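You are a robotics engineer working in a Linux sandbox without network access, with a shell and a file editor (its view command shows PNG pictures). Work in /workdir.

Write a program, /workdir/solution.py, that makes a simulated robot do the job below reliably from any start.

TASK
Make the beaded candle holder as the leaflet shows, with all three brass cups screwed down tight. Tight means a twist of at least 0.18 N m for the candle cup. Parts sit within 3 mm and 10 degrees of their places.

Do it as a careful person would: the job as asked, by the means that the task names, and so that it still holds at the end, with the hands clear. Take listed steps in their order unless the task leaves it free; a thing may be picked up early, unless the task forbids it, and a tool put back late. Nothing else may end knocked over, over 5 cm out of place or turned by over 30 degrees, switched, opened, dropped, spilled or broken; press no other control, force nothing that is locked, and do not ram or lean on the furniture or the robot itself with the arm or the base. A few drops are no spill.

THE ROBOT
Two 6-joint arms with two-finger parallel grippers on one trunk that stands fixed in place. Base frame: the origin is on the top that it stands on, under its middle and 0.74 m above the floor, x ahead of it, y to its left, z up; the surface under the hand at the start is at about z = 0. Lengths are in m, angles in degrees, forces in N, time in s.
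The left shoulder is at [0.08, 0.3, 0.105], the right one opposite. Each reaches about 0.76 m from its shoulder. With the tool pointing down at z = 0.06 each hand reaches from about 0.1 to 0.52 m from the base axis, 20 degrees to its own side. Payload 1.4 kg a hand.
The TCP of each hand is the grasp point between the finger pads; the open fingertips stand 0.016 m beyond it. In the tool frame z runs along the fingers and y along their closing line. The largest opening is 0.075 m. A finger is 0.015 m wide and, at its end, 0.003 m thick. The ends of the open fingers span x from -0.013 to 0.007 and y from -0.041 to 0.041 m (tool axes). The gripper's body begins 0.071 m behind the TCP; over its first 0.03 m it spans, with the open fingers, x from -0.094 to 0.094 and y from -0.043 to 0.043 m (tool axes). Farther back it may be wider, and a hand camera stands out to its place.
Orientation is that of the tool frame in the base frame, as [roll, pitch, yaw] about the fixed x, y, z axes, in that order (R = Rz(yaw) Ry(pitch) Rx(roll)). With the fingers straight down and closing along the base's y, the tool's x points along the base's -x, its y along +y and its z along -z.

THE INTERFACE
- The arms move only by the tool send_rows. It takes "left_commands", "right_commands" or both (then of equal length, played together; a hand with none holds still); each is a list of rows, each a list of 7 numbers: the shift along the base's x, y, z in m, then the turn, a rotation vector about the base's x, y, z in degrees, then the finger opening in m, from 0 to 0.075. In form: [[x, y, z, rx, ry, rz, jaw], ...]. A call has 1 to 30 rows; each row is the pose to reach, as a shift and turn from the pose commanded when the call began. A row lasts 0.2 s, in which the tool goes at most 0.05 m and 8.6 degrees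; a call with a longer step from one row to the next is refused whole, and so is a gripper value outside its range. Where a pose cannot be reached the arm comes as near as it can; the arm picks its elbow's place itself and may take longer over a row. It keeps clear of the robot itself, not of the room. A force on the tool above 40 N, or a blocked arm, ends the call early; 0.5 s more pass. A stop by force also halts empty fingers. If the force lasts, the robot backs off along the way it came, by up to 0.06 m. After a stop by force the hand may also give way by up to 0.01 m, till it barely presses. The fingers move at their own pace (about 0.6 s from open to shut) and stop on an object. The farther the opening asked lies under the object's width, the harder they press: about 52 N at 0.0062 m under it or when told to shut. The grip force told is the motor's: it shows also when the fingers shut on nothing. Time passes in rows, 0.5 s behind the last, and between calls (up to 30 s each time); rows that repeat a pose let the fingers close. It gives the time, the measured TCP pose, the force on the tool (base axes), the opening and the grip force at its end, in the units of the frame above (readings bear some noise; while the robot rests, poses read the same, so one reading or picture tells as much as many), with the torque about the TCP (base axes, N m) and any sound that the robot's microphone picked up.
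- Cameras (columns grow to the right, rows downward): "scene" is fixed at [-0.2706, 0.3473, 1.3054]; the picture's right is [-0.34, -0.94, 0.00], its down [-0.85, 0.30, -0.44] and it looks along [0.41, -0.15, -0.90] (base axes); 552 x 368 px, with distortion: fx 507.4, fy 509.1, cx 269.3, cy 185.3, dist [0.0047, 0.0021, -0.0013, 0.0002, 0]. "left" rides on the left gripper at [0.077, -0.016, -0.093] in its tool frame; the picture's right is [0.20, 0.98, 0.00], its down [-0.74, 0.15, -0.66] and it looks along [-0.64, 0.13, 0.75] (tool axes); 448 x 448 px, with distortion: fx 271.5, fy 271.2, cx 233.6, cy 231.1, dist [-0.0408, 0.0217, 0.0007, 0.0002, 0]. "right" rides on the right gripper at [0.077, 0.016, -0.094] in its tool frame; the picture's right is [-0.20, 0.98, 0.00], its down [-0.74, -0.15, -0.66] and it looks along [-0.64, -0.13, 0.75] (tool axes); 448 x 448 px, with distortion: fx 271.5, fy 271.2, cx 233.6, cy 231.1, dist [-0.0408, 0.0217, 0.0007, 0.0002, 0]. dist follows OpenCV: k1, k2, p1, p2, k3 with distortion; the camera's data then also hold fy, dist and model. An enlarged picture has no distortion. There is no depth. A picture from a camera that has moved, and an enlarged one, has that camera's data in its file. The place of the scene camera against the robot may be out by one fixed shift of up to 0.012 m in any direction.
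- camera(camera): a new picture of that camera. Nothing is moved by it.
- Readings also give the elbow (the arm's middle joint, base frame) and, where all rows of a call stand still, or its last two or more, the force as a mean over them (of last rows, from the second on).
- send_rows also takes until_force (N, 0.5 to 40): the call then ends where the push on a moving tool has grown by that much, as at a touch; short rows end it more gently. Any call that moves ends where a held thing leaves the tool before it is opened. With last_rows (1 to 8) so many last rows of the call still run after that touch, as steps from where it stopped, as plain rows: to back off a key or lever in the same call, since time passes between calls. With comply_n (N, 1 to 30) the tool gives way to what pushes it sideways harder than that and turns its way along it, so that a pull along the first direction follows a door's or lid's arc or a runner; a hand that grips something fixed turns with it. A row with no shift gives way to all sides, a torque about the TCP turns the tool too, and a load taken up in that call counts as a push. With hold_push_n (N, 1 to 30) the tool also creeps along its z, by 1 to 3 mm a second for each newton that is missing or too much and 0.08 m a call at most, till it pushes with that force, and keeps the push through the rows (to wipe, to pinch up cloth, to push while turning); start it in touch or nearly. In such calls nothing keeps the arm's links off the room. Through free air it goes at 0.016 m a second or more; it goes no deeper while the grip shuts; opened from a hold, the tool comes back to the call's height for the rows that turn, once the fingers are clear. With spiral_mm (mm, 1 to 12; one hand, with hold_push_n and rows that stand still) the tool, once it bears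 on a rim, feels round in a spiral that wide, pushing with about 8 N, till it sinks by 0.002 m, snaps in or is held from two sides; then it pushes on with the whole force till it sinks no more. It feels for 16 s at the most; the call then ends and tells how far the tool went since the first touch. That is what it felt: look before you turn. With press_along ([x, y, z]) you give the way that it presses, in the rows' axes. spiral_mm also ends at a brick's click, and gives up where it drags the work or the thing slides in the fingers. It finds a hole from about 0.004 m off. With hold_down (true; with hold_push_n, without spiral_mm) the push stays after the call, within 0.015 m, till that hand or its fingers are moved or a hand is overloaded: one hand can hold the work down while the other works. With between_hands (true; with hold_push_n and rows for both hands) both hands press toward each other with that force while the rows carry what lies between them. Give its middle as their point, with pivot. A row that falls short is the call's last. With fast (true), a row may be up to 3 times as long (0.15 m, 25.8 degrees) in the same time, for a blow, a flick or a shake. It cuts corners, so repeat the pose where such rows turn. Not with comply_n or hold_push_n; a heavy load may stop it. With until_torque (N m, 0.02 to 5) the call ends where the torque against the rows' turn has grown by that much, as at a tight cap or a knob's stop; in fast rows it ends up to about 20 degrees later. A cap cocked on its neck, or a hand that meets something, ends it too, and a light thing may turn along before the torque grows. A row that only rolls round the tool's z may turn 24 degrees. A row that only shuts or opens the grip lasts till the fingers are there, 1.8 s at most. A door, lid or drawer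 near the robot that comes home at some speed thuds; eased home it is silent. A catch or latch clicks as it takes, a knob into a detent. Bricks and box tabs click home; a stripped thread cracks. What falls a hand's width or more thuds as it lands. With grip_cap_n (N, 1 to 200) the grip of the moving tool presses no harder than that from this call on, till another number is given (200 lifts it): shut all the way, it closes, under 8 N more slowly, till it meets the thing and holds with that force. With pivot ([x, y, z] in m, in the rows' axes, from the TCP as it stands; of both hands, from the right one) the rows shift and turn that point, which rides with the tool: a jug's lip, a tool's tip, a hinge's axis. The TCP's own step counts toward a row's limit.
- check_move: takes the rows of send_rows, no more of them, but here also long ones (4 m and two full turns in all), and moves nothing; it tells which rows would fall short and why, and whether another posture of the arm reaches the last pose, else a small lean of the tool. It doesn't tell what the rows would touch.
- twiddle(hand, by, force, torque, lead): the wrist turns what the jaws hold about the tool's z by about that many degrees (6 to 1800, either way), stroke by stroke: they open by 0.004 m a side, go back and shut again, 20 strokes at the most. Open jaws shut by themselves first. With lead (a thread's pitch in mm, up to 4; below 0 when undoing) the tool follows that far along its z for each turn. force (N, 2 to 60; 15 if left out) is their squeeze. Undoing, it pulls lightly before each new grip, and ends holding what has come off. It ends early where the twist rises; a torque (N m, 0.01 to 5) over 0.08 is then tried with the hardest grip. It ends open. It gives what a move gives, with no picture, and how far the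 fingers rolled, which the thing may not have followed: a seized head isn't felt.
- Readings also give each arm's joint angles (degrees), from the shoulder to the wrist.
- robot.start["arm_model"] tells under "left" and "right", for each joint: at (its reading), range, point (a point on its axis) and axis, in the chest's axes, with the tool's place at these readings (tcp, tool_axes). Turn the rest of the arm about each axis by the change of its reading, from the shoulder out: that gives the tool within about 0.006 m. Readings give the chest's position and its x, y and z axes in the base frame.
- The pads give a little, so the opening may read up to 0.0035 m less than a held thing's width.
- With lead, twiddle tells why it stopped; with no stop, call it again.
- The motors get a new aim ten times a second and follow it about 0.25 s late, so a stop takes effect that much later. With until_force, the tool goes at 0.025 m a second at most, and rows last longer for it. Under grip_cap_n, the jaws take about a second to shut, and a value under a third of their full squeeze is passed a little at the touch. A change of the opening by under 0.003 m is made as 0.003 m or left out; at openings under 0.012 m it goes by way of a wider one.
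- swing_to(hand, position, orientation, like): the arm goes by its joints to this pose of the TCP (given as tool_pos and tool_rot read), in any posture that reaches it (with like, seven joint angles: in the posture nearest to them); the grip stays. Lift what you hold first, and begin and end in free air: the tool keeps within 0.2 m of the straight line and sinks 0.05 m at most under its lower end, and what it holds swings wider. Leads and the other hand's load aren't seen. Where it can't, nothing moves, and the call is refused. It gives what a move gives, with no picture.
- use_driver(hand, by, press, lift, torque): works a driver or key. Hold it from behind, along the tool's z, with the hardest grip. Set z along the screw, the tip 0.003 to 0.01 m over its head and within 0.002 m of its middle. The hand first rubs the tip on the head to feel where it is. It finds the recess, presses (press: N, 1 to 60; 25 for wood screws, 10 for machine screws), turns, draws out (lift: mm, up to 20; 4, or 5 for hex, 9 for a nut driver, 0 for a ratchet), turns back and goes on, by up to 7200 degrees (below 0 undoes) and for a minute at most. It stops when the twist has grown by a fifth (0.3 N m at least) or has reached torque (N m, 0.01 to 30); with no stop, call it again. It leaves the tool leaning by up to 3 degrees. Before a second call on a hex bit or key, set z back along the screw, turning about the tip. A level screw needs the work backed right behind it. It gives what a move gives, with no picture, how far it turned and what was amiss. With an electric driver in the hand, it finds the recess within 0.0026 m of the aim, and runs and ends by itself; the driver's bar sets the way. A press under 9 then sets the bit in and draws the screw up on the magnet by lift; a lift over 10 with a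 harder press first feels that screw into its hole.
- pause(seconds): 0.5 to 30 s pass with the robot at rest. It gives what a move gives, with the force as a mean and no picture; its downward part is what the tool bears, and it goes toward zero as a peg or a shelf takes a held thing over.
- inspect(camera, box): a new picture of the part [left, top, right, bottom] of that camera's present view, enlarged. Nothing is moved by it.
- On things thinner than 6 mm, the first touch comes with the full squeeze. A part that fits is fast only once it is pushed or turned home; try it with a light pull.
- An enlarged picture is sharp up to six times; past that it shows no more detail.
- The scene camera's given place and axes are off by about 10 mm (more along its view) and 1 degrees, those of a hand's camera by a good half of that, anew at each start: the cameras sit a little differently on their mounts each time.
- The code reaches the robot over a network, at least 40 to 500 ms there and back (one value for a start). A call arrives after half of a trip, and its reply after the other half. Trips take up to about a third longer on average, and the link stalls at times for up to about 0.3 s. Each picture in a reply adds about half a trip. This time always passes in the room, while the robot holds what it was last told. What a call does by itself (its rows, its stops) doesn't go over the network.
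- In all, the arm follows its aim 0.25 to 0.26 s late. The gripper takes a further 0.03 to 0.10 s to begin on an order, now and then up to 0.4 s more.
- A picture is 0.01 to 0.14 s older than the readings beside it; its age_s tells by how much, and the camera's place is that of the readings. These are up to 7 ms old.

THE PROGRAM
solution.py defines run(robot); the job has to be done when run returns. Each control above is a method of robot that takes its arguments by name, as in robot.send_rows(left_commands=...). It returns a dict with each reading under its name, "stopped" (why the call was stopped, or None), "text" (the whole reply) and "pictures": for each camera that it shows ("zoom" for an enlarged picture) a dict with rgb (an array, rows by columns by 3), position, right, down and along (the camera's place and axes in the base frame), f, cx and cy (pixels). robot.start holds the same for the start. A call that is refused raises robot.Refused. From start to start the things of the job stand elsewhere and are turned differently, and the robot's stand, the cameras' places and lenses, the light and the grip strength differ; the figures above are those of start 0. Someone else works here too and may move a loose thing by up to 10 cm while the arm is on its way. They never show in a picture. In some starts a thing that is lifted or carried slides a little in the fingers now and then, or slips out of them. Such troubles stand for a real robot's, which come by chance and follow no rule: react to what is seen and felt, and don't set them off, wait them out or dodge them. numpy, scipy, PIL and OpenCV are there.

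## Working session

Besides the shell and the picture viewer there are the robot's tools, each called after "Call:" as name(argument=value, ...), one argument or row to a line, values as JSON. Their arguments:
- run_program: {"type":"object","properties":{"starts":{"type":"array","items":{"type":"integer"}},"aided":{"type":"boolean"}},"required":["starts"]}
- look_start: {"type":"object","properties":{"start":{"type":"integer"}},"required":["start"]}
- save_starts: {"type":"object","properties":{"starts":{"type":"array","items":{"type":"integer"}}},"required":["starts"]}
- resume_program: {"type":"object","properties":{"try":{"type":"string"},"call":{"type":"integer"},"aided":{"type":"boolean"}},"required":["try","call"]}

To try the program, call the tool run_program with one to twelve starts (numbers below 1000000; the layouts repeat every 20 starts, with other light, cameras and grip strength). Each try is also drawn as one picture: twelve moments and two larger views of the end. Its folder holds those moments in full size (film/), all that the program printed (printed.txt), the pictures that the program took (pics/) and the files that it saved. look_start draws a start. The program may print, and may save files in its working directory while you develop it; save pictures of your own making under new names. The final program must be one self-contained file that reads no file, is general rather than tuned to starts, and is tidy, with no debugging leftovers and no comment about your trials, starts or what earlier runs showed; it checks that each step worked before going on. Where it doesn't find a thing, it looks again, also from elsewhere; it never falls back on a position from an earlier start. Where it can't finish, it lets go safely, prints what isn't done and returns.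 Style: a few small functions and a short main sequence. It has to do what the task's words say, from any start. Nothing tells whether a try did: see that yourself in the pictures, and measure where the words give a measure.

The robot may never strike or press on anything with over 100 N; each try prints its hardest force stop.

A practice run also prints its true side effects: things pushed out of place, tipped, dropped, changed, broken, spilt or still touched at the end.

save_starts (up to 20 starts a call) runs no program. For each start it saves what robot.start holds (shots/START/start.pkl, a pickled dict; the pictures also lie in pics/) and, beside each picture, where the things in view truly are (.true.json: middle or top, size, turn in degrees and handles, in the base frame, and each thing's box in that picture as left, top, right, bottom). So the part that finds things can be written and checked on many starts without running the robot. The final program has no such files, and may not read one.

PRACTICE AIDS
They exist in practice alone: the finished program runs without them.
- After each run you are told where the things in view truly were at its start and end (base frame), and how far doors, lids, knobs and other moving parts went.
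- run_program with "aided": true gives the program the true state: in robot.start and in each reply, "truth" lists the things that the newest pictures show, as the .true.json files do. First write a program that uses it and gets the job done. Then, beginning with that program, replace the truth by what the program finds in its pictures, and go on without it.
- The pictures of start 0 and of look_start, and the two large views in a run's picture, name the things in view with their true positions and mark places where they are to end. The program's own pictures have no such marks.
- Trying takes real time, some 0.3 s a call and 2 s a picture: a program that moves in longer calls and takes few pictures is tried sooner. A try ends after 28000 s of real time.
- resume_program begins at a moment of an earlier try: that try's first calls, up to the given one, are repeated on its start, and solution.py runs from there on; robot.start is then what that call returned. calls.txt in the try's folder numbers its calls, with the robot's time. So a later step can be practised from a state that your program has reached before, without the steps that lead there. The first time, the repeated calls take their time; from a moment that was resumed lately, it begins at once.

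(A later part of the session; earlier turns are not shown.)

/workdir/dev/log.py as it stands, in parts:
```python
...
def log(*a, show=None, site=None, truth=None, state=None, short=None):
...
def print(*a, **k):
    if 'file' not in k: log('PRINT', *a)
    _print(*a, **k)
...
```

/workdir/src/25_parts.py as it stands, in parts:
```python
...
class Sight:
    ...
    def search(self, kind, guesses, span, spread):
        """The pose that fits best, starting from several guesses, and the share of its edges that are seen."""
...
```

```bash
cd /workdir; ls src; wc -l src/*
```

```text
10_base.py
20_calib.py
25_parts.py
30_bench.py
35_find.py
40_survey.py
50_plan.py
60_handle.py
70_assemble.py
80_main.py
  335 src/10_base.py
  227 src/20_calib.py
  202 src/25_parts.py
  142 src/30_bench.py
   65 src/35_find.py
  133 src/40_survey.py
  169 src/50_plan.py
  153 src/60_handle.py
  208 src/70_assemble.py
   80 src/80_main.py
 1714 total
```

```bash
cd /workdir; cat src/50_plan.py src/60_handle.py
```

```text
# ---------------------------------------------------------------- choosing grasps

HOVER, OVER_TIP, JAW_ROOM = 0.05, 0.006, 0.014
ROD_LEANS = (25, 30, 35, 40, 20)  # of the fingers to a part's axis, for putting it on a rod
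DETOUR_LEANS = (15, 0, 30, -10, -20, 40, -30, 50, -40, 60, -50, 70, -60, 80, -70)
GROUND_LEANS = (-20, 38)  # the least and the most with which the hand can stand a part down
TWISTS = np.arange(-60, 61, 10)


def merit(bench, arm, poses, hand, ignore=()):
    """1 where the arm has ample room at all these poses, 0 or less where it has too little."""
    postures = [arm.joints_for(pose) for pose in poses]
    worst = min(1, (min(map(joint_room, postures)) - 1) / 8)
    for q in postures:
        if worst > 0:
            to_things, to_ground = bench.clearance(arm, q, hand, ignore)
            worst = min(worst, (to_things - 0.002) / 0.012, (to_ground + 0.0005) / 0.0015)
    return worst


def best_of(choices):
    """The choice whose first entry is highest, or None where that is not above zero."""
    return max((choice for choice in choices if choice and choice[0] > 0), key=lambda choice: choice[0], default=None)


def outward(arm, point):
    """Bearing of a point from the arm's base."""
    return bearing(point - arm.base()[:3, 3])


def twist_of(arm, pose):
    """How far the hand is turned from pointing away from the arm's base."""
    return angle_between(np.cross(pose[:3, 1], Z), (pose - arm.base())[:3, 3] * [1, 1, 0])


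def lean_of(load):
    """The fingers' lean to the axis of a held part."""
    return np.degrees(np.arctan2(-load.pose[0, 2], -load.pose[2, 2]))


def alike(a, b, distance=0.02):
    return gap(a, b) < distance and np.linalg.norm(rotation_vector(a @ inverse(b))) < 25


def square_grasps(part, lean):
    """The opening and the tool's poses for gripping a part across its axis, the fingers at a lean to it."""
    ends = [part.pose] + [part.pose @ turn(X * 180)] * (part.kind is not CUP)
    return part.kind.grip_width + JAW_ROOM, [end @ turn(Z * heading) @ part.kind.grip(lean)
                                             for end in ends for heading in range(0, 360, 10)]


def rough_grasps(part, lean):
    """The same for gripping it as if it were a ball."""
    return 2 * part.kind.bulk + 0.01, [shift(part.pose[:3, 3]) @ attitude(heading, lean) @ shift(Z * -back)
                                       for back in (0.008, 0.0115) for heading in range(0, 360, 10)]


class Grasp:
    def __init__(self, arm, jaw, pose):
        self.arm, self.jaw, self.pose = arm, jaw, pose


def best_grasp(bench, part, arm, jaw, poses):
    """The merit of the best of some grasps of a part, and that grasp."""
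    def ease_of(pose):
        ease = 1 - twist_of(arm, pose) / 300 - abs(pose[2, 1]) - abs(pose[:3, 1] @ part.pose[:3, 2]) / 2
        return ease * 0.6 ** sum(alike(pose, old) for old in bench.tried)

    hand, best = hand_spheres(arm, jaw), (0, None)
    poses = [pose for pose in poses if abs(pose[2, 1]) < 0.26 and pose[2, 2] < -0.6]
    for pose in sorted(poses, key=ease_of, reverse=True):
        if ease_of(pose) > best[0]:
            room = merit(bench, arm, [pose, shift(Z * 0.02) @ pose, shift(Z * HOVER) @ pose], hand, [part])
            best = best_of([best, (room * ease_of(pose), Grasp(arm, jaw, pose))]) or best
    return best


def on_rod(foot, rod, height, heading, back=0):
    """Pose of a part whose middle is at a height over a rod's tip, or drawn back from there."""
    return foot @ shift(RODS[rod] + Z * height) @ turn(Z * heading) @ shift(X * -back)


def seat_height(bench, rod, kind):
    """Height over a rod's tip of the middle of the next part in its place."""
    return bench.stack_top(rod) + kind.height / 2 - RODS[rod, 2]


def waiting(foot, rod, kind, heading):
    """Pose of a part that is held a little before and above a rod, where the camera sees both."""
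    return on_rod(foot, rod, kind.height / 2 + 0.02, heading, 0.03) @ turn(Y * -8)


def best_headings(bench, arm, rod, load):
    """The merit, and the least and greatest heading, for putting a held part on a rod. A cup needs a wide range."""
    kind, hand, grip = load.kind, hand_spheres(arm, load.kind.grip_width + JAW_ROOM), inverse(load.pose)
    headings = outward(arm, apply(bench.foot, RODS[rod])) + TWISTS
    heights = kind.height / 2 + OVER_TIP + 0.005, max(seat_height(bench, rod, kind), -0.025)
    rooms = [merit(bench, arm, [on_rod(bench.foot, rod, height, heading) @ grip for height in heights], hand, [rod])
             for heading in headings]
    choices = []
    for first, last in itertools.combinations_with_replacement(range(len(headings)), 2):
        if (kind is CUP) == (last > first) and (first + last) % 2 == 0:
            ease = min(rooms[first:last + 1]) * (1 - abs(TWISTS[first] + TWISTS[last]) / 600)
            choices.append((ease * ((last - first) / 12 if kind is CUP else 1), headings[first], headings[last]))
    for ease, first, last in sorted(choices, reverse=True):
        if ease > 0 and merit(bench, arm, [waiting(bench.foot, rod, kind, (first + last) / 2) @ grip], hand) > 0.1:
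            return ease, first, last
    return 0, None, None


def rod_options(bench, kind, rod):
    """The arms and leans with which a kind of part can be put on a rod: merit, arm, lean, the best first."""
    options = [(best_headings(bench, arm, rod, Part(kind, inverse(kind.grip(lean))))[0] * (1 - abs(lean - 26) / 100),
                arm, lean) for arm in bench.arms for lean in ROD_LEANS]
    options.sort(key=lambda option: -option[0])
    if options[0][0] <= 0:
        raise Trouble("the rod is out of reach")
    return [option for option in options if option[0] > 0.4 * options[0][0]]


def direct_plan(bench, part, options):
    """The merit of the best grasp from which a part can go straight to its rod, and that grasp; or None."""
    best = None
    for ease, arm, lean in options:
        if not best or ease > best[0]:
            room, grasp = best_grasp(bench, part, arm, *square_grasps(part, lean))
            best = best_of([best, (ease * room * (room > 0.2), grasp)])
    return best


def detour_plan(bench, part):
    """The same for a grasp from which it can be stood down somewhere else."""
    best, styles = None, ((square_grasps, 1), (rough_grasps, 0.2))
    for (grasps, worth), lean, arm in itertools.product(styles, DETOUR_LEANS, bench.arms):
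        ease = worth * (1 - abs(lean - 15) / 400 - abs(lean - np.clip(lean, *GROUND_LEANS)) / 70)
        if not best or ease > best[0]:
            room, grasp = best_grasp(bench, part, arm, *grasps(part, lean))
            best = best_of([best, (ease * room, grasp)])
    return best


def free_spots(bench, near):
    """Level places with nothing round them, those nearest to a point first."""
    spots = np.insert(PLAN[50:220:10, 90:450:10].reshape(-1, 2), 2, 0, axis=1)
    spots[:, 2] = bench.ground(spots)
    level = np.all([bench.ground(spots + aside) == spots[:, 2] for aside in rings([(0.028, 0)], 8)], axis=0)
    spots = spots[level & (bench.distance(spots + Z * 0.01) > 0.04)]
    return spots[np.linalg.norm(spots - near, axis=1).argsort()]


def standing_plan(bench, arm, options):
    """The tool's pose for standing the held part down, if possible where it can be taken straight to its rod."""
    kind, lean = arm.load.kind, np.clip(lean_of(arm.load), *GROUND_LEANS)
    hand, choices = hand_spheres(arm, arm.opening() + JAW_ROOM), []
    for spot in free_spots(bench, arm.pose()[:3, 3]):
        for twist in (0, 30, -30, 60, -60):
            pose = attitude(outward(arm, spot) + twist, lean)
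            pose[:3, 3] = spot - [*(pose @ arm.load.pose)[:2, 3], apply(pose, arm.load.points())[:, 2].min()]
            if merit(bench, arm, [shift(Z * 0.004) @ pose, shift(Z * HOVER) @ pose], hand) > 0.7:
                onward = direct_plan(bench, Part(kind, shift(spot + Z * kind.height / 2)), options)
                choices.append((0.01 + (onward[0] / options[0][0] if onward else 0), pose))
                break
        if choices and (choices[-1][0] > 0.7 or not options):
            break
    if not choices:
        raise Trouble("there is no free spot within reach")
    return best_of(choices)[1]


# ---------------------------------------------------------------- picking up and standing down

GRIP_FORCE = 32
EMPTY = 0.011  # fingers that shut farther than this hold no part
CLEAR_SHARE = 0.66  # of a part's edges must show for it to count as seen
FREE_SPREAD = np.array([0.005, 0.005, 0.005, 15, 15])


def find_part(arm, kind, point, span, turns):
    """Takes a close look at a point. Returns the pose of a part of that kind there, or None."""
    tool = arm.pose()
    sight = Sight(arm.close_up(apply(inverse(tool), point), 2 * (kind.bulk + span) + 0.012))
    pose, share = sight.search(kind, [inverse(tool) @ shift(point) @ way for way in turns], span, FREE_SPREAD)
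    log("  find", kind.name, (apply(tool, pose[:3, 3]) - point) * 1e3, tilt_of(tool @ pose), share, show=(sight, kind, pose))
    return tool @ pose if share > CLEAR_SHARE else None


def locate(bench, arm, part):
    """Updates a loose part's pose from close by. Returns how much too high this arm places it."""
    pose = find_part(arm, part.kind, part.pose[:3, 3], 0.016, all_turns(part.kind))
    if pose is not None:
        points = Part(part.kind, pose).points()
        too_high = (points[:, 2] - bench.ground(points)).min()
        if abs(too_high) < 0.02:
            too_high = np.clip(too_high, -0.002, 0.006)
            part.pose = shift(Z * -too_high) @ pose
            return too_high
    raise Trouble(f"the {part.kind.name} is not where it was")


def check_grip(arm):
    if not EMPTY < arm.opening() < 2 * arm.load.kind.bulk + 0.003:
        raise Trouble(f"the {arm.load.kind.name} is not in the fingers")


def held_across(arm):
    return abs(arm.opening() + 0.002 - arm.load.kind.grip_width) < 0.005


def look_at_load(arm):
    """Measures how the held part sits in the fingers."""
    check_grip(arm)
    kind, before = arm.load.kind, arm.load.pose
    sight = Sight(arm.close_up(before[:3, 3], 2 * kind.bulk + 0.025))
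    guesses = [before @ turn([x, y, 0]) for x in (0, -12, 12) for y in (0, -12, 12, -24, 24)]
    pose, share = sight.search(kind, guesses, 0.009, np.array([0.002, 0.002, 0.002, 10, 10]))
    if share < CLEAR_SHARE:
        pose, share = sight.search(kind, [before @ way for way in all_turns(kind)], 0.012, FREE_SPREAD)
    log("  load", pose[:3, 3] * 1e3, (pose - before)[:3, 3] * 1e3, angle_between(pose[:3, 2], before[:3, 2]), share,
        arm.opening(), show=(sight, kind, pose))
    if share < CLEAR_SHARE:
        raise Trouble(f"the {kind.name} is not clearly seen in the fingers")
    if kind is not CUP and pose[:3, 2] @ [-0.3, 0, -1] < 0:
        pose = pose @ turn(X * 180)
    arm.load = Part(kind, pose @ turn(Z * (bearing(pose[1, :3]) - 90)))


def let_go(arm):
    arm.set_jaw(min(max(arm.opening(), arm.load.kind.grip_width) + JAW_ROOM, WIDE))
    arm.load = None


def grasp_plan(bench, part, options):
    """The best grasp for picking a part up, or None."""
    plan = direct_plan(bench, part, options) or detour_plan(bench, part)
    return plan and plan[1]


def hover(bench, part, grasp):
    """Brings the open hand over a grasp and looks at the part. Returns how much too high this arm places it."""
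    grasp.arm.set_jaw(grasp.jaw)
    travel(bench, grasp.arm, shift(Z * HOVER) @ grasp.pose)
    return locate(bench, grasp.arm, part)


def pick_up(bench, part, options):
    """Goes over a part, looks, and lifts it with the best grasp. Returns the arm."""
    first = grasp_plan(bench, part, options) or grasp_plan(bench, Part(part.kind, shift(Z * 0.05) @ part.pose), options)
    grasp = first
    try:
        if first:
            too_high = hover(bench, part, first)
            grasp = grasp_plan(bench, part, options)
        if not grasp:
            raise Trouble(f"the {part.kind.name} cannot be grasped")
        if (grasp.arm, grasp.jaw) != (first.arm, first.jaw) or not alike(first.pose, grasp.pose):
            before, too_high = part.pose, hover(bench, part, grasp)
            grasp.pose = shift((part.pose - before)[:3, 3]) @ grasp.pose
        log("pick", part.kind.name, grasp.arm.hand, part.pose[:3, 3] * 1e3, grasp.jaw * 1e3, too_high * 1e3, np.degrees(np.arccos(-grasp.pose[2, 2])), twist_of(grasp.arm, grasp.pose))
        take(bench, grasp.arm, part, grasp.pose, too_high)
        return grasp.arm
    finally:
        bench.tried += [(grasp or first).pose] if first else []


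def take(bench, arm, part, grasp, too_high):
    held, grasp = inverse(grasp) @ part.pose, shift(Z * too_high) @ grasp
    arm.glide(shift(Z * 0.03) @ grasp)
    arm.settle(shift(Z * 0.03) @ grasp, 0.0015)
    for _ in range(2):
        arm.glide(shift(Z * 0.003) @ grasp, 0.007)
        if (arm.pose() - grasp)[2, 3] < 0.01:
            break
    else:
        raise Trouble("something is in the way of the fingers")
    arm.settle(shift(Z * 0.003) @ grasp, 0.001, 2)
    arm.lower(grasp)
    arm.set_jaw(0, GRIP_FORCE)
    bench.loose.remove(part)
    arm.load = Part(part.kind, held)
    check_grip(arm)
    arm.lift(HOVER)
    look_at_load(arm)


def stand_down(bench, arm, options):
    """Stands the held part on a free spot, as nearly upright as the grasp allows."""
    pose, kind = standing_plan(bench, arm, options), arm.load.kind
    travel(bench, arm, shift(Z * HOVER) @ pose)
    check_grip(arm)
    arm.glide(shift(Z * 0.012) @ pose, 0.008)
    arm.settle(shift(Z * 0.012) @ pose, 0.001, 2)
    arm.lower(shift(Z * 0.0015) @ pose)
    place = (arm.pose() @ arm.load.pose)[:3, 3]
    log("stand", place * 1e3, tilt_of(arm.pose() @ arm.load.pose))
    let_go(arm)
    arm.lift(HOVER)
    bench.loose.append(Part(kind, shift([*place[:2], bench.ground(place) + kind.height / 2])))
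    return bench.loose[-1]


def fetch(bench, kind, rod):
    """Gets a part of a kind into a hand that can put it on a rod, by way of the table if need be."""
    options = rod_options(bench, kind, rod)
    parts = [part for part in bench.loose if part.kind is kind]
    if not parts:
        raise Trouble(f"no {kind.name} is to be seen")
    part = max(parts, key=lambda part: (direct_plan(bench, part, options) or [0])[0]
               - gap(part.pose, bench.foot @ shift(RODS[rod] * 5)) / 2)
    for _ in range(4):
        arm = pick_up(bench, part, options)
        if fit_for_rod(bench, arm, rod):
            return arm
        part = stand_down(bench, arm, options)
    raise Trouble(f"no good grasp of the {kind.name} was found")


def fit_for_rod(bench, arm, rod):
    """Whether the held part can go on a rod as it sits in the fingers."""
    return held_across(arm) and 10 < lean_of(arm.load) < 48 and abs(arm.load.pose[1, 2]) < 0.3 \
        and best_headings(bench, arm, rod, arm.load)[0] > 0.08
```

```bash
cd /workdir; cat src/70_assemble.py src/80_main.py; awk '$1>=402 && $1<=480' runs/037_start71/log.txt | cut -c1-200 | head -50
```

```text
# ---------------------------------------------------------------- putting parts on the rods

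# Aims ahead of a rod and beside it, try after try. The soft arm gives way outward as it pushes down.
AIMS = np.array([(-0.3, 0), (1.5, 0), (-2.3, 0), (-0.5, 2), (-0.5, -2), (-4.3, 0), (3.3, 0)]) / 1000


def stand_by(bench, arm, rod, load):
    """Brings the hand before a rod. Returns its heading and a picture from there."""
    ease, least, most = best_headings(bench, arm, rod, load)
    if ease <= 0:
        raise Trouble("the rod is out of reach")
    travel(bench, arm, waiting(bench.foot, rod, load.kind, (least + most) / 2) @ inverse(load.pose))
    return (least + most) / 2, arm.look()


def hole_at(arm, site, rod):
    """Where the lower end of the held part's hole is, from a rod's tip."""
    return apply(inverse(site) @ arm.pose() @ arm.load.pose, Z * -arm.load.kind.height / 2) - RODS[rod]


def align(bench, arm, rod, heading, view, aside):
    """Brings the held part just over a rod's tip. Returns the foot's pose as seen from there."""
    def goal(site, over):
        return on_rod(site, rod, arm.load.kind.height / 2 + over, heading) @ shift([*aside, 0]) @ inverse(arm.load.pose)

    first = fit_site(bench, [view], rod)
    arm.glide(goal(first, OVER_TIP + 0.004), 0.008)
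    arm.settle(goal(first, OVER_TIP), 0.001, 2)
    site = fit_site(bench, [view, arm.look()], rod)
    look_at_load(arm)
    log("  est", *[hole_at(arm, s, rod) * 1e3 for s in (bench.foot, first, site, site)], heading, truth=(arm, rod))
    arm.settle(goal(site, 0.0045), 0.0006, 4)
    log("  aligned", hole_at(arm, site, rod) * 1e3, truth=(arm, rod))
    return site


def push_on(arm, site, rod, depth, enough):
    """Lowers the held part's hole to a depth under a rod's tip. Where it is held up, it is pushed on in small
    circles, for its chamfer to find the tip. Then the push is eased."""
    pressed = 0
    for radius in (0, 0.002):
        start, way = arm.pose(), depth + hole_at(arm, site, rod)[2]
        if way > depth - enough - 0.001:
            turns = np.linspace(0, 4 * np.pi, 17 if radius else 8)[1:]
            path = [[radius * (np.cos(a) - 1), radius * np.sin(a), -way * a / turns[-1]] for a in turns] + [Z * -way]
            ahead = turn(Z * (bearing(start[:3, 1]) - 90))
            arm.play([arm.joints_for(shift(apply(ahead, step)) @ start) for step in path], until_force=25)
            pressed += way - (start - arm.pose())[2, 3]
            log("  push", hole_at(arm, site, rod) * 1e3, pressed * 1e3, arm.force(), truth=(arm, rod))
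    if pressed > 0.005:
        arm.lift(pressed - 0.004)


def put_on(bench, arm, rod):
    """Sets the held part's hole onto a rod. Returns the foot's pose as seen from there."""
    depth, enough = (0.008, 0.003) if arm.load.kind is CUP else (0.01, 0.0055)
    for aside in AIMS:
        heading, view = stand_by(bench, arm, rod, arm.load)
        look_at_load(arm)
        if not fit_for_rod(bench, arm, rod):
            break
        site = align(bench, arm, rod, heading, view, aside)
        upright = arm.load.pose[:3, 2]
        push_on(arm, site, rod, depth, enough)
        look_at_load(arm)
        hole = hole_at(arm, site, rod)
        log("  bottom", hole * 1e3, truth=(arm, rod))
        if hole[2] < -enough and np.hypot(*hole[:2]) < 0.005 and angle_between(upright, arm.load.pose[:3, 2]) < 14:
            return site
        arm.lift(0.03)
        look_at_load(arm)
    raise Trouble(f"the {arm.load.kind.name} does not go onto the rod")


def slide_down(bench, arm, rod):
    """Takes a bead that is on a rod as far down as the hand can go."""
    kind, start, drop = arm.load.kind, arm.pose(), 0
    to_seat = (start @ arm.load.pose)[2, 3] - bench.stack_top(rod) - kind.height / 2 - 0.003
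    hand = hand_spheres(arm, kind.grip_width + JAW_ROOM)
    for further in np.linspace(0, max(to_seat, 0), 25):
        if merit(bench, arm, [shift(Z * -further) @ start], hand, [rod]) < 0.15:
            break
        drop = further
    log("  slide", drop * 1e3, to_seat * 1e3)
    arm.lower(shift(Z * -drop) @ start, 0.004)


def find_on_rod(bench, kind, rod):
    """Looks for a part on top of a rod's stack, from up to three sides.
    Returns the arm, its lean, the foot's pose and the part's height over the tip, or None."""
    options = rod_options(bench, kind, rod)
    _, arm, lean = min(options, key=lambda option: gap(option[1].pose(), bench.foot) // 0.35)
    arm.set_jaw(0.06)
    heading, view = stand_by(bench, arm, rod, Part(kind, inverse(kind.grip(lean))))
    for aside in (0, 25, -25):
        if aside:
            travel(bench, arm, waiting(bench.foot, rod, kind, heading + aside) @ turn(Y * -5) @ kind.grip(lean))
            view = arm.look()
        site = fit_site(bench, [view], rod)
        seat = on_rod(site, rod, seat_height(bench, rod, kind), heading)
        pose = find_part(arm, kind, seat[:3, 3], 0.008, [np.eye(4)])
        if pose is not None and np.hypot(*(pose - seat)[:2, 3]) < 0.006 and -0.005 < (pose - seat)[2, 3] < 0.008:
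            log("SEEN", kind.name, rod, (pose - seat)[:3, 3] * 1e3)
            return arm, lean, site, (pose - seat)[2, 3]


# ---------------------------------------------------------------- screwing

CUP_CAUGHT, CUP_SEATED = 0.013, 0.009  # heights of a cup's middle over the tip at the thread's two ends
TURN_FORCE, TIGHTENING_FORCES = 24, (55, 65, 75)
SEATED_TORQUE = 0.13
TIGHT_TORQUES = {4: 0.29, 2: 0.42}  # as a mean of so many readings, which are noisy


class Strokes:
    """A hand that turns the cup on a rod clockwise, from its first to its last heading and again."""

    def __init__(self, bench, arm, rod, site):
        self.arm, self.rod, self.site, self.turned = arm, rod, site, 0
        _, self.last, self.first = best_headings(bench, arm, rod, arm.load)
        if self.first is None:
            raise Trouble("there is no room to turn the cup")

    def heading(self):
        return self.last + (bearing((self.arm.pose() @ self.arm.load.pose)[:3, 1]) - self.last + 30) % 360 - 120

    def pose(self, heading):
        height = max(CUP_CAUGHT - self.turned / 360e3, CUP_SEATED)
        return on_rod(self.site, self.rod, height, heading) @ inverse(self.arm.load.pose)

    def swing(self, end, **options):
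        start = self.heading()
        headings = [*np.linspace(start, end, int(abs(end - start) / 6) + 2)[1:], end]
        return self.arm.play([self.arm.joints_for(self.pose(heading)) for heading in headings], **options)

    def square_up(self):
        """Makes the next grips square, and so high that the fingertips stay clear of the cup's dish."""
        load = self.arm.load
        load.pose = shift(Y * load.pose[1, 3]) @ inverse(shift(Z * 0.002) @ CUP.grip(lean_of(load)))

    def go_back(self):
        self.arm.set_jaw(CUP.grip_width + 0.01)
        self.swing(self.first)
        self.arm.settle(self.pose(self.first), 0.001, 2)

    def regrip(self, force):
        self.go_back()
        self.arm.set_jaw(0, force)
        if not held_across(self.arm):
            raise Trouble("the cup is not between the fingers")

    def stroke(self):
        """Tells whether the stroke met resistance."""
        start, stopped = self.heading(), self.swing(self.last, until_torque=SEATED_TORQUE)
        self.turned += start - self.heading()
        log("  stroke", self.turned, np.array(self.arm.reply[self.arm.hand + "_moment"]) * 100, self.arm.force(), self.arm.opening(), (self.arm.pose() - self.pose(self.heading()))[:3, 3] * 1e3, (stopped or "")[:50], truth=(self.arm, self.rod))
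        return bool(stopped)

    def twists(self, steps, friction=np.inf):
        """Turns on in small steps, at most till the cup is tight. Gives the twist read after each."""
        found = []
        while len(found) < steps and not tight(found, friction):
            axis = shift((self.arm.pose() @ self.arm.load.pose)[:3, 3])
            self.arm.glide(axis @ turn(Z * -3.5) @ inverse(axis) @ self.arm.pose())
            found.append(self.arm.reply[self.arm.hand + "_moment"][2])
            log("   step", found[-1], self.heading(), self.arm.force(), self.arm.opening(), truth=(self.arm, self.rod))
        log("  twists", friction, np.array(found) * 100, truth=(self.arm, self.rod))
        return found


def tight(twists, friction):
    return any(len(twists) >= count and np.mean(twists[-count:]) - friction > least
               for count, least in TIGHT_TORQUES.items())


def screw_down(bench, arm, rod, site):
    """Turns the held cup down its thread and tightens it."""
    strokes, forces = Strokes(bench, arm, rod, site), list(TIGHTENING_FORCES)
    seated = strokes.stroke()
    strokes.square_up()
    strokes.go_back()
    friction = np.median(strokes.twists(7))
    for _ in range(50):
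        if seated or strokes.turned > 1700:
            strokes.regrip(forces[0])
            twists = strokes.twists(15, friction)
            if tight(twists, friction):
                return
            seated = np.mean(twists[-6:]) - friction > SEATED_TORQUE
            forces = forces[1:] if seated else forces
        if not forces or strokes.turned > 2400:
            break
        if not seated:
            strokes.regrip(TURN_FORCE)
            seated = strokes.stroke()
    raise Trouble("the cup does not get tight")


def grip_on_rod(arm, lean, site, rod, height):
    """Takes hold again of a cup that is on a rod at a height over its place."""
    grasp = on_rod(site, rod, CUP_SEATED + height, bearing(arm.pose()[:3, 1]) - 90) @ CUP.grip(lean)
    arm.glide(shift(Z * 0.03) @ grasp, 0.008)
    arm.glide(grasp, 0.005)
    arm.settle(grasp, 0.001)
    arm.set_jaw(0, TURN_FORCE)
    arm.load = Part(CUP, inverse(CUP.grip(lean)))


# ---------------------------------------------------------------- the job

ATTEMPTS = 10
MISHAPS = (Trouble, ValueError, cv2.error)  # the last two come of pictures or poses that make no sense


def clear_hands(bench):
    """Lifts the hands out of the work and stands down what they still hold."""
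    for arm in bench.arms:
        arm.lift(np.clip(0.21 - arm.pose()[2, 3], 0, 0.05))
        if arm.load and arm.opening() < EMPTY:
            let_go(arm)
        if arm.load:
            stand_down(bench, arm, [])


def finish(bench, arm, rod, site):
    """Takes a held part that is on a rod to its place. Whatever happens, the hand lets go and withdraws."""
    start = arm.pose()
    try:
        if arm.load.kind is CUP:
            screw_down(bench, arm, rod, site)
        else:
            slide_down(bench, arm, rod)
    finally:
        let_go(arm)
        arm.lift((start - arm.pose())[2, 3] + 0.028)


def add_part(bench, kind, rod, after_trouble):
    """Gets a part to its place and looks whether it is there. After trouble it begins by taking stock."""
    there = None
    if after_trouble:
        clear_hands(bench)
        list_parts(bench, look_round(bench))
        there = find_on_rod(bench, kind, rod)
    else:
        log("STEP", kind.name, rod, state=bench)
        bench.tried = []
    if not there:
        arm = fetch(bench, kind, rod)
        finish(bench, arm, rod, put_on(bench, arm, rod))
    elif kind is CUP:
        arm, lean, site, height = there
        grip_on_rod(arm, lean, site, rod, height)
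        finish(bench, arm, rod, site)
    there = find_on_rod(bench, kind, rod)
    if not there or kind is CUP and there[-1] > 0.003:
        raise Trouble(f"the {kind.name} is not in its place")
    bench.stacks[rod].append(kind)


def park(bench):
    clear_hands(bench)
    for arm in bench.arms:
        travel(bench, arm, arm.rest())


def persist(step, attempts):
    """Repeats a step till it works, telling it whether it has failed before. Tells whether it worked."""
    for count in range(attempts):
        try:
            step(count > 0)
            return True
        except MISHAPS as trouble:
            print("Trouble:", trouble)
    return False


def run(robot):
    bench, to_do = Bench(robot), list(ORDER)
    if persist(lambda again: survey(bench), 3):
        while to_do and persist(lambda again: add_part(bench, *to_do[0], again), ATTEMPTS):
            to_do.pop(0)
        if not persist(lambda again: park(bench), 3):
            print("Not done: drawing the hands back")
    for kind, rod in to_do:
        print(f"Not done: the {kind.name} on the {('short', 'middle', 'long')[rod]} rod")
402   find large bead [2.4 4.4 22.4] 78.88 0.34
402 PRINT Trouble: the large bead is not where it was
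451   foot [342.8 140.3 0.0] -0.0449 [344.0 138.0 -0.0]
451   site [-1.2 2.1 0.3] [0.1 0.1 -0.1] 1382 1119 0.37
451   foot [342.7 140.2 0.0] -0.11
454   site [1.6 -1.2 2.2] [0.0 -0.1 0.2] 101 96 0.19
455   find large bead [6.5 -11.4 -6.2] 20.53 0.21
457   site [1.5 -0.9 3.1] [0.0 0.2 0.6] 195 163 0.40
458   find large bead [6.5 12.2 6.0] 25.79 0.14
460   site [1.9 -2.7 2.2] [0.0 -0.2 0.2] 65 64 0.0685
461   find large bead [-5.9 -3.0 -1.3] 47.29 0.21
466   find large bead [-2.6 -2.0 7.2] 27.60 0.84
469   find large bead [-0.1 -0.4 4.7] 27.76 0.84
469 pick large bead right [137.2 -256.4 19.0] 48.20 4.75 10.00 40.13
473   lower [0.2 -0.1 -0.1] [-0.5 -1.1 0.6] 
476   load [-0.7 0.4 10.7] [-0.7 0.4 -0.8] 0.97 0.87 0.0363
480   lower [1.2 -0.1 2.4] [-0.1 0.1 1.2] 
```

```bash
cd /workdir; ls runs | sed 's/_start.*//' | uniq -c | tail -14 | tr '\n' ' '; echo; grep -h "out of reach, approached" runs/03*/log.txt runs/02[6-9]*/log.txt | sed 's/^[0-9]* //' | cut -c1-130 | sed 's/[0-9.]\+/N/g' | sort | uniq -c; grep -c "out of reach, approached" runs/03*/log.txt runs/02[6-9]*/log.txt | grep -v ':0'
cat > dev/t50.py <<'E'
import glob,re,sys,numpy as np
for d in sorted(sum((glob.glob(f'/workdir/runs/{a}_start*') for a in sys.argv[1:]),[])):
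    try: L=[l.split() for l in open(d+'/log.txt')]
    except: continue
    out=[];tilt=None;seq=[]
    for w in L:
        if len(w)<2: continue
        l=' '.join(w)
        if w[1]=='STEP':
            if any('S' in s for s in seq): out.append(name+': '+' '.join(seq))
            name=w[2][:3]+w[-1];seq=[]
        if w[1]=='find': tilt=float(re.search(r'\] (\S+)',l).group(1))
        if w[1]=='pick':
            m=re.search(r'(left|right) \[(\S+) (\S+) \S+\] (\S+) \S+ (\S+) (\S+)',l)
            seq.append('%s(%d,%d)t%d j%d l%d w%d'%(m[1][0],float(m[2]),float(m[3]),min(tilt,180-tilt),float(m[4]),float(m[5]),float(m[6])))
        if w[1]=='stand':
            m=re.search(r'\[(\S+) (\S+) \S+\] (\S+)',l); seq.append('S%d |'%float(m[3]))
    for o in out:
        if o.count('S')>1: print(d[14:],o)
E
python dev/t50.py 02 026 027 028 029 030 031 033 034 035 036 037 | cut -c1-400
```

```text
      1 024       1 025       1 026       1 027       4 028      12 029      12 030       1 031      12 032       2 033       1 034       1 035       1 036       8 037 
      7 left hand out of reach, approached as far as the arm can: row N (row N: the arm would meet the robot's body; short by N m and 
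     22 right hand out of reach, approached as far as the arm can: row N (row N: joint N at its end (N is at the shoulder); short by N
      4 right hand out of reach, approached as far as the arm can: row N (row N: the arm would meet the robot's body; short by N m and
runs/030_start16/log.txt:1
runs/030_start18/log.txt:4
runs/037_start71/log.txt:4
runs/029_start10/log.txt:22
runs/029_start16/log.txt:2Traceback (most recent call last):
  File "/workdir/dev/t50.py", line 15, in <module>
    seq.append('%s(%d,%d)t%d j%d l%d w%d'%(m[1][0],float(m[2]),float(m[3]),min(tilt,180-tilt),float(m[4]),float(m[5]),float(m[6])))
                                           ~^^^
TypeError: 'NoneType' object is not subscriptable
```

```bash
cd /workdir; cat src/30_bench.py; grep -n "PLAN" src/*.py | head
```

```text
# ---------------------------------------------------------------- the table, and keeping clear of what is on it

SIDE = {"left": 1, "right": -1}
TRAVEL_HEIGHT = 0.24
LEAFLET_HALF, LEAFLET_SLOPE = 0.21, 0.68  # half its width, and how far it leans back for its height


def hand_spheres(arm, opening):
    """Rows of x, y, z and radius that cover the hand and its camera, in the tool frame."""
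    rows = [(x, y, -0.075, 0.014) for x in np.linspace(-0.086, -0.002, 6) for y in np.linspace(-0.05, 0.05, 7)]
    rows += [(0.09 - 0.105 * s, -0.018 * SIDE[arm.hand], -0.106 - 0.019 * s, 0.019 - 0.008 * s)
             for s in np.linspace(0, 1, 7)]
    for z in (0.016, 0.01, 0.003, -0.005, -0.016, -0.03, -0.039, -0.048):
        least, thick = (np.interp(-z, -np.array(FINGER)[:, 0], np.array(FINGER)[:, n]) for n in (1, 2))
        rows += [(x, side * (opening / 2 + y), z, 0) for side in (-1, 1) for y in (0, thick)
                 for x in np.linspace(least, FINGER_EDGE, 2 + int((FINGER_EDGE - least) / 0.012))]
    return np.array(rows)


def arm_links(arm, q):
    """Spheres that cover the base and upper arm at a posture, and the centres of some round forearm and wrist."""
    true = q + arm.error[:6]
    shoulder = arm.base() @ turn(Z * true[0]) @ shift(LINKS[0][0])
    elbow = shoulder @ turn(Y * true[1]) @ shift(LINKS[1][0])
    bend = apply(elbow @ turn(Y * (true[2] - 90)), LINKS[2][0])
    wrist = apply(arm.pose_at(q), [-WRIST_TO_TCP, Z * 0.05 - WRIST_TO_TCP])
    upper = np.vstack([np.linspace([*arm.base()[:3, 3], 0.061], [*apply(arm.base(), Z * 0.1), 0.061], 8),
                       np.linspace([*shoulder[:3, 3], 0.04], [*elbow[:3, 3], 0.04], 12)])
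    return upper, np.vstack([np.linspace(elbow[:3, 3], bend, 6), wrist])


class Bench:
    """Both arms, and what is known of the things on the table."""

    def __init__(self, robot):
        self.arms = [Arm(robot, hand) for hand in SHOULDER]
        self.foot = self.board = self.leaflet = None
        self.loose, self.stacks = [], [[], [], []]
        self.tried = []  # the grasps that were tried for the present part
        self.lookouts = itertools.cycle((1, 0.8, 0.9))  # each look round is from other places

    def ground(self, points):
        """Height of the foot, the board or the table under points."""
        foot, board = (np.asarray(points)[..., :2] @ pose[:2, :2] - pose[:2, 3] @ pose[:2, :2]
                       for pose in (self.foot, self.board))
        return np.where(beyond(foot, FOOT_HALF) < 0, FOOT_TOP, BOARD_TOP * (beyond(board, BOARD_HALF) < 0))

    def stack_top(self, rod):
        return FOOT_TOP + sum(kind.height for kind in self.stacks[rod])

    def stacked(self):
        """The parts on the rods, with their poses on the foot."""
        return [Part(kind, shift([x, y, FOOT_TOP + sum(k.height for k in stack[:n]) + kind.height / 2]))
                for (x, y, _), stack in zip(RODS, self.stacks) for n, kind in enumerate(stack)]

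    def posts(self, ignore):
        """Upright cylinders round what stands on the table: x, y, radius and height."""
        rows = [(0, 0, 0.05, 2)] + [(*arm.base()[:2, 3], 0.045, 0.12) for arm in self.arms]
        rows += [(*part.pose[:2, 3], part.kind.bulk, part.pose[2, 3] + part.kind.bulk)
                 for part in self.loose if part not in ignore]
        for rod, tip in enumerate(apply(self.foot, RODS)):
            rows.append((*tip[:2], ROD_RADIUS, tip[2]))
            if rod not in ignore and self.stacks[rod]:
                rows.append((*tip[:2], CUP.radius, self.stack_top(rod)))
        return np.array(rows)

    def distance(self, points, ignore=()):
        """How far points are at least from what stands on the table, but for some parts or stacks."""
        posts = self.posts(ignore)
        aside = np.linalg.norm(points[:, None, :2] - posts[:, :2], axis=2) - posts[:, 2]
        to_posts = np.maximum(aside, points[:, 2:] - posts[:, 3]).min(1)
        to_foot = beyond(apply(inverse(self.foot), points), [*FOOT_HALF, FOOT_TOP])
        to_plates = beyond(abs(points) - SHOULDER["left"], [0.045, 0.105, 0.025])
        x, y, z = apply(inverse(self.leaflet), points).T
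        to_leaflet = np.max([0.8 * (LEAFLET_SLOPE * z - x) - 0.005, abs(y) - LEAFLET_HALF - 0.005, z - 0.27], axis=0)
        x, y, z = (points - self.board[:3, 3]).T
        to_care_kit = np.max([0.8 * (LEAFLET_SLOPE * z - x), y + 0.485, z - 0.27], axis=0)
        return np.min([to_posts, to_foot, to_plates, to_leaflet, to_care_kit], axis=0)

    def in_the_open(self, place):
        """Whether a loose part could lie at a place on the ground."""
        return self.distance(place[None] + Z * 0.008, self.loose)[0] > 0.006 and place[1] > self.board[1, 3] - 0.48

    def clearance(self, arm, q, hand, ignore=()):
        """The arm's least distances from the things and from the ground, with the given spheres as its hand."""
        upper, forearm = arm_links(arm, q)
        centres = np.vstack([apply(arm.pose_at(q), hand[:, :3]), forearm])
        radii = np.append(hand[:, 3], [0.042] * len(forearm))
        to_own_arm = np.linalg.norm(centres[:len(hand), None] - upper[:, :3], axis=2) - upper[:, 3] - hand[:, 3:]
        to_things = np.minimum(self.distance(centres, ignore), SIDE[arm.hand] * centres[:, 1] + 0.24) - radii
        to_ground = np.minimum(centres[:, 2], beyond(apply(inverse(self.board), centres), [*BOARD_HALF, BOARD_TOP]))
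        return min(to_things.min(), to_own_arm.min()), (to_ground - radii).min()


def raised(arm, q, reach=0.44):
    """A posture high over the one given, no farther out than reach."""
    out = arm.pose_at(q)[:2, 3] - arm.base()[:2, 3]
    for lean in range(14, 50, 3):
        high = polar(q[0], np.clip(np.linalg.norm(out), 0.2, reach), TRAVEL_HEIGHT, lean)
        if joint_room(high) > 1:
            break
    return np.array([q[0], *high[1:4], q[4] / 2, q[5]])


def free_way(bench, arm, goal):
    """Postures along the simplest way to a pose that keeps well clear of everything."""
    start, end = arm.joints(), arm.joints_for(goal)
    tip = [*arm.load.pose[:3, 3], arm.load.kind.bulk] if arm.load else [0, 0, 0.012, 0.01]
    hand = np.vstack([hand_spheres(arm, arm.opening()), tip])

    def room(q):
        return min(bench.clearance(arm, q, hand)) if joint_room(q) > -2 else -1

    def level_with(q, other):
        return arm.joints_for(shift(Z * (arm.pose_at(other) - arm.pose_at(q))[2, 3]) @ arm.pose_at(q))

    up, down = raised(arm, start), raised(arm, end)
    near, far = raised(arm, start, 0.2), raised(arm, end, 0.2)
    needed, ways = min(0.025, room(start), room(end)) - 0.003, []
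    ahead = np.array([0.7, 1, 1, 1, 1, 0.7])
    for vias in ([], [level_with(end, start)], [level_with(start, end)], [up], [down], [up, down], [near, far],
                 [up, near, far, down], [near * ahead, far * ahead], [up * ahead, down * ahead],
                 [up * ahead, near * ahead, far * ahead, down * ahead]):
        stops = [start, *vias, end]
        if min(map(joint_room, stops)) > -2:
            postures = [q for a, b in zip(stops, stops[1:]) for q in arm.arc(a, b)]
            ways.append((min(needed, *map(room, postures)), -len(vias), postures))
            if ways[-1][0] >= needed:
                return postures
    if not ways or max(way[0] for way in ways) < 0.005:
        raise Trouble("there is no free way")
    return max(ways, key=lambda way: way[:2])[2]


def travel(bench, arm, goal):
    """Takes a hand through free air to a pose, with the other hand out of the way."""
    for other in bench.arms:
        if other is not arm and gap(other.pose(), other.rest()) > 0.04:
            other.go(free_way(bench, other, other.rest()))
    arm.go(free_way(bench, arm, goal))
src/20_calib.py:108:PLAN = np.stack(np.meshgrid(np.arange(0.04, 0.66, CELL), np.arange(-0.4, 0.72, CELL), indexing="ij"), -1)
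src/20_calib.py:113:    points, total, count = np.dstack([PLAN, heights + np.zeros(PLAN.shape[:2])]), 0, 0.05
src/20_calib.py:129:            score *= np.linalg.norm(PLAN - near[:2], axis=-1) < within
src/20_calib.py:131:        best = max(best, (score[cell], np.array([*PLAN[cell], angle])), key=lambda entry: entry[0])
src/35_find.py:11:    light, pixels = (red + green + blue) / 3, view.project(np.insert(PLAN[30:200:8, 80:480:8], 2, 0, axis=-1))
src/35_find.py:57:    ground, found = bench.ground(PLAN), []
src/35_find.py:62:        found += [(layer[i, j], kind, np.array([*PLAN[i, j], ground[i, j]])) for i, j in np.argwhere(peaks)]
src/50_plan.py:146:    spots = np.insert(PLAN[50:220:10, 90:450:10].reshape(-1, 2), 2, 0, axis=1)
```

```bash
cd /workdir; python dev/t50.py 028 029 030 031 033 034 035 036 037 2>&1| cut -c1-420; for r in 030_start16 030_start18 029_start16; do echo $r; grep -B3 -A3 "out of reach, approached" runs/$r/log.txt | cut -c1-200; done; grep -n "CELL =\|CELL," src/*.py
```

```text
Traceback (most recent call last):
  File "/workdir/dev/t50.py", line 15, in <module>
    seq.append('%s(%d,%d)t%d j%d l%d w%d'%(m[1][0],float(m[2]),float(m[3]),min(tilt,180-tilt),float(m[4]),float(m[5]),float(m[6])))
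                                           ~^^^
TypeError: 'NoneType' object is not subscriptable
030_start16
393   find faceted bead [3.9 1.7 -1.9] 15.38 0.81
396   find faceted bead [3.1 -0.6 -2.6] 16.99 0.84
396 pick faceted bead left [163.0 365.1 11.6] 41.48 -2.00 0.0000 52.98
402 left hand out of reach, approached as far as the arm can: row 4 (row 4: the arm would meet the robot's body; short by 0.004 m and 0.0 degrees)
402   lower [0.4 0.1 6.1] [-0.7 -2.7 15.5] 
405   load [3.4 0.8 17.6] [3.4 0.8 6.1] 18.44 0.85 0.0276
408   lower [-0.3 -0.2 -0.4] [0.7 0.2 -0.3] 
030_start18
613 STEP candle cup 2
616   find candle cup [4.6 -1.0 1.3] 0.22 0.90
616 pick candle cup left [204.6 225.0 18.0] 41.60 1.29 39.80 30.65
619 left hand out of reach, approached as far as the arm can: row 4 (row 4: the arm would meet the robot's body; short by 0.006 m and 0.0 degrees)
620 left hand out of reach, approached as far as the arm can: row 1 (row 1: the arm would meet the robot's body; short by 0.004 m and 0.0 degrees)
621 left hand out of reach, approached as far as the arm can: row 1 (row 1: the arm would meet the robot's body; short by 0.003 m and 0.0 degrees)
622 left hand out of reach, approached as far as the arm can: row 2 (row 2: the arm would meet the robot's body; short by 0.004 m and 0.0 degrees)
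622   lower [-0.4 -0.4 8.4] [-0.2 -0.3 0.8] 
625   load [12.6 -0.8 22.8] [6.9 -0.8 6.6] 2.00 0.89 0.0259
628   load [11.9 -1.0 23.2] [-0.7 -0.2 0.4] 0.0720 0.86 0.0259
029_start16
291 STEP disc bead 2
295   find disc bead [-0.9 3.1 0.2] 0.31 0.91
295 pick disc bead left [151.1 415.1 8.1] 0.0889 34.97 85.28
297 left hand out of reach, approached as far as the arm can: row 4 (row 4: the arm would meet the robot's body; short by 0.003 m and 0.0 degrees)
299 left hand out of reach, approached as far as the arm can: row 2 (row 2: the arm would meet the robot's body; short by 0.003 m and 1.0 degrees)
299   lower [-0.5 -0.3 4.8] [-0.6 -0.6 0.1] 
302   load [1.4 -0.1 17.4] [1.4 -0.1 4.8] 4.44 0.88 0.0334
305   load [1.0 -0.3 18.7] [-0.4 -0.2 1.3] 2.04 0.83 0.0333
src/20_calib.py:107:CELL = 0.002
```

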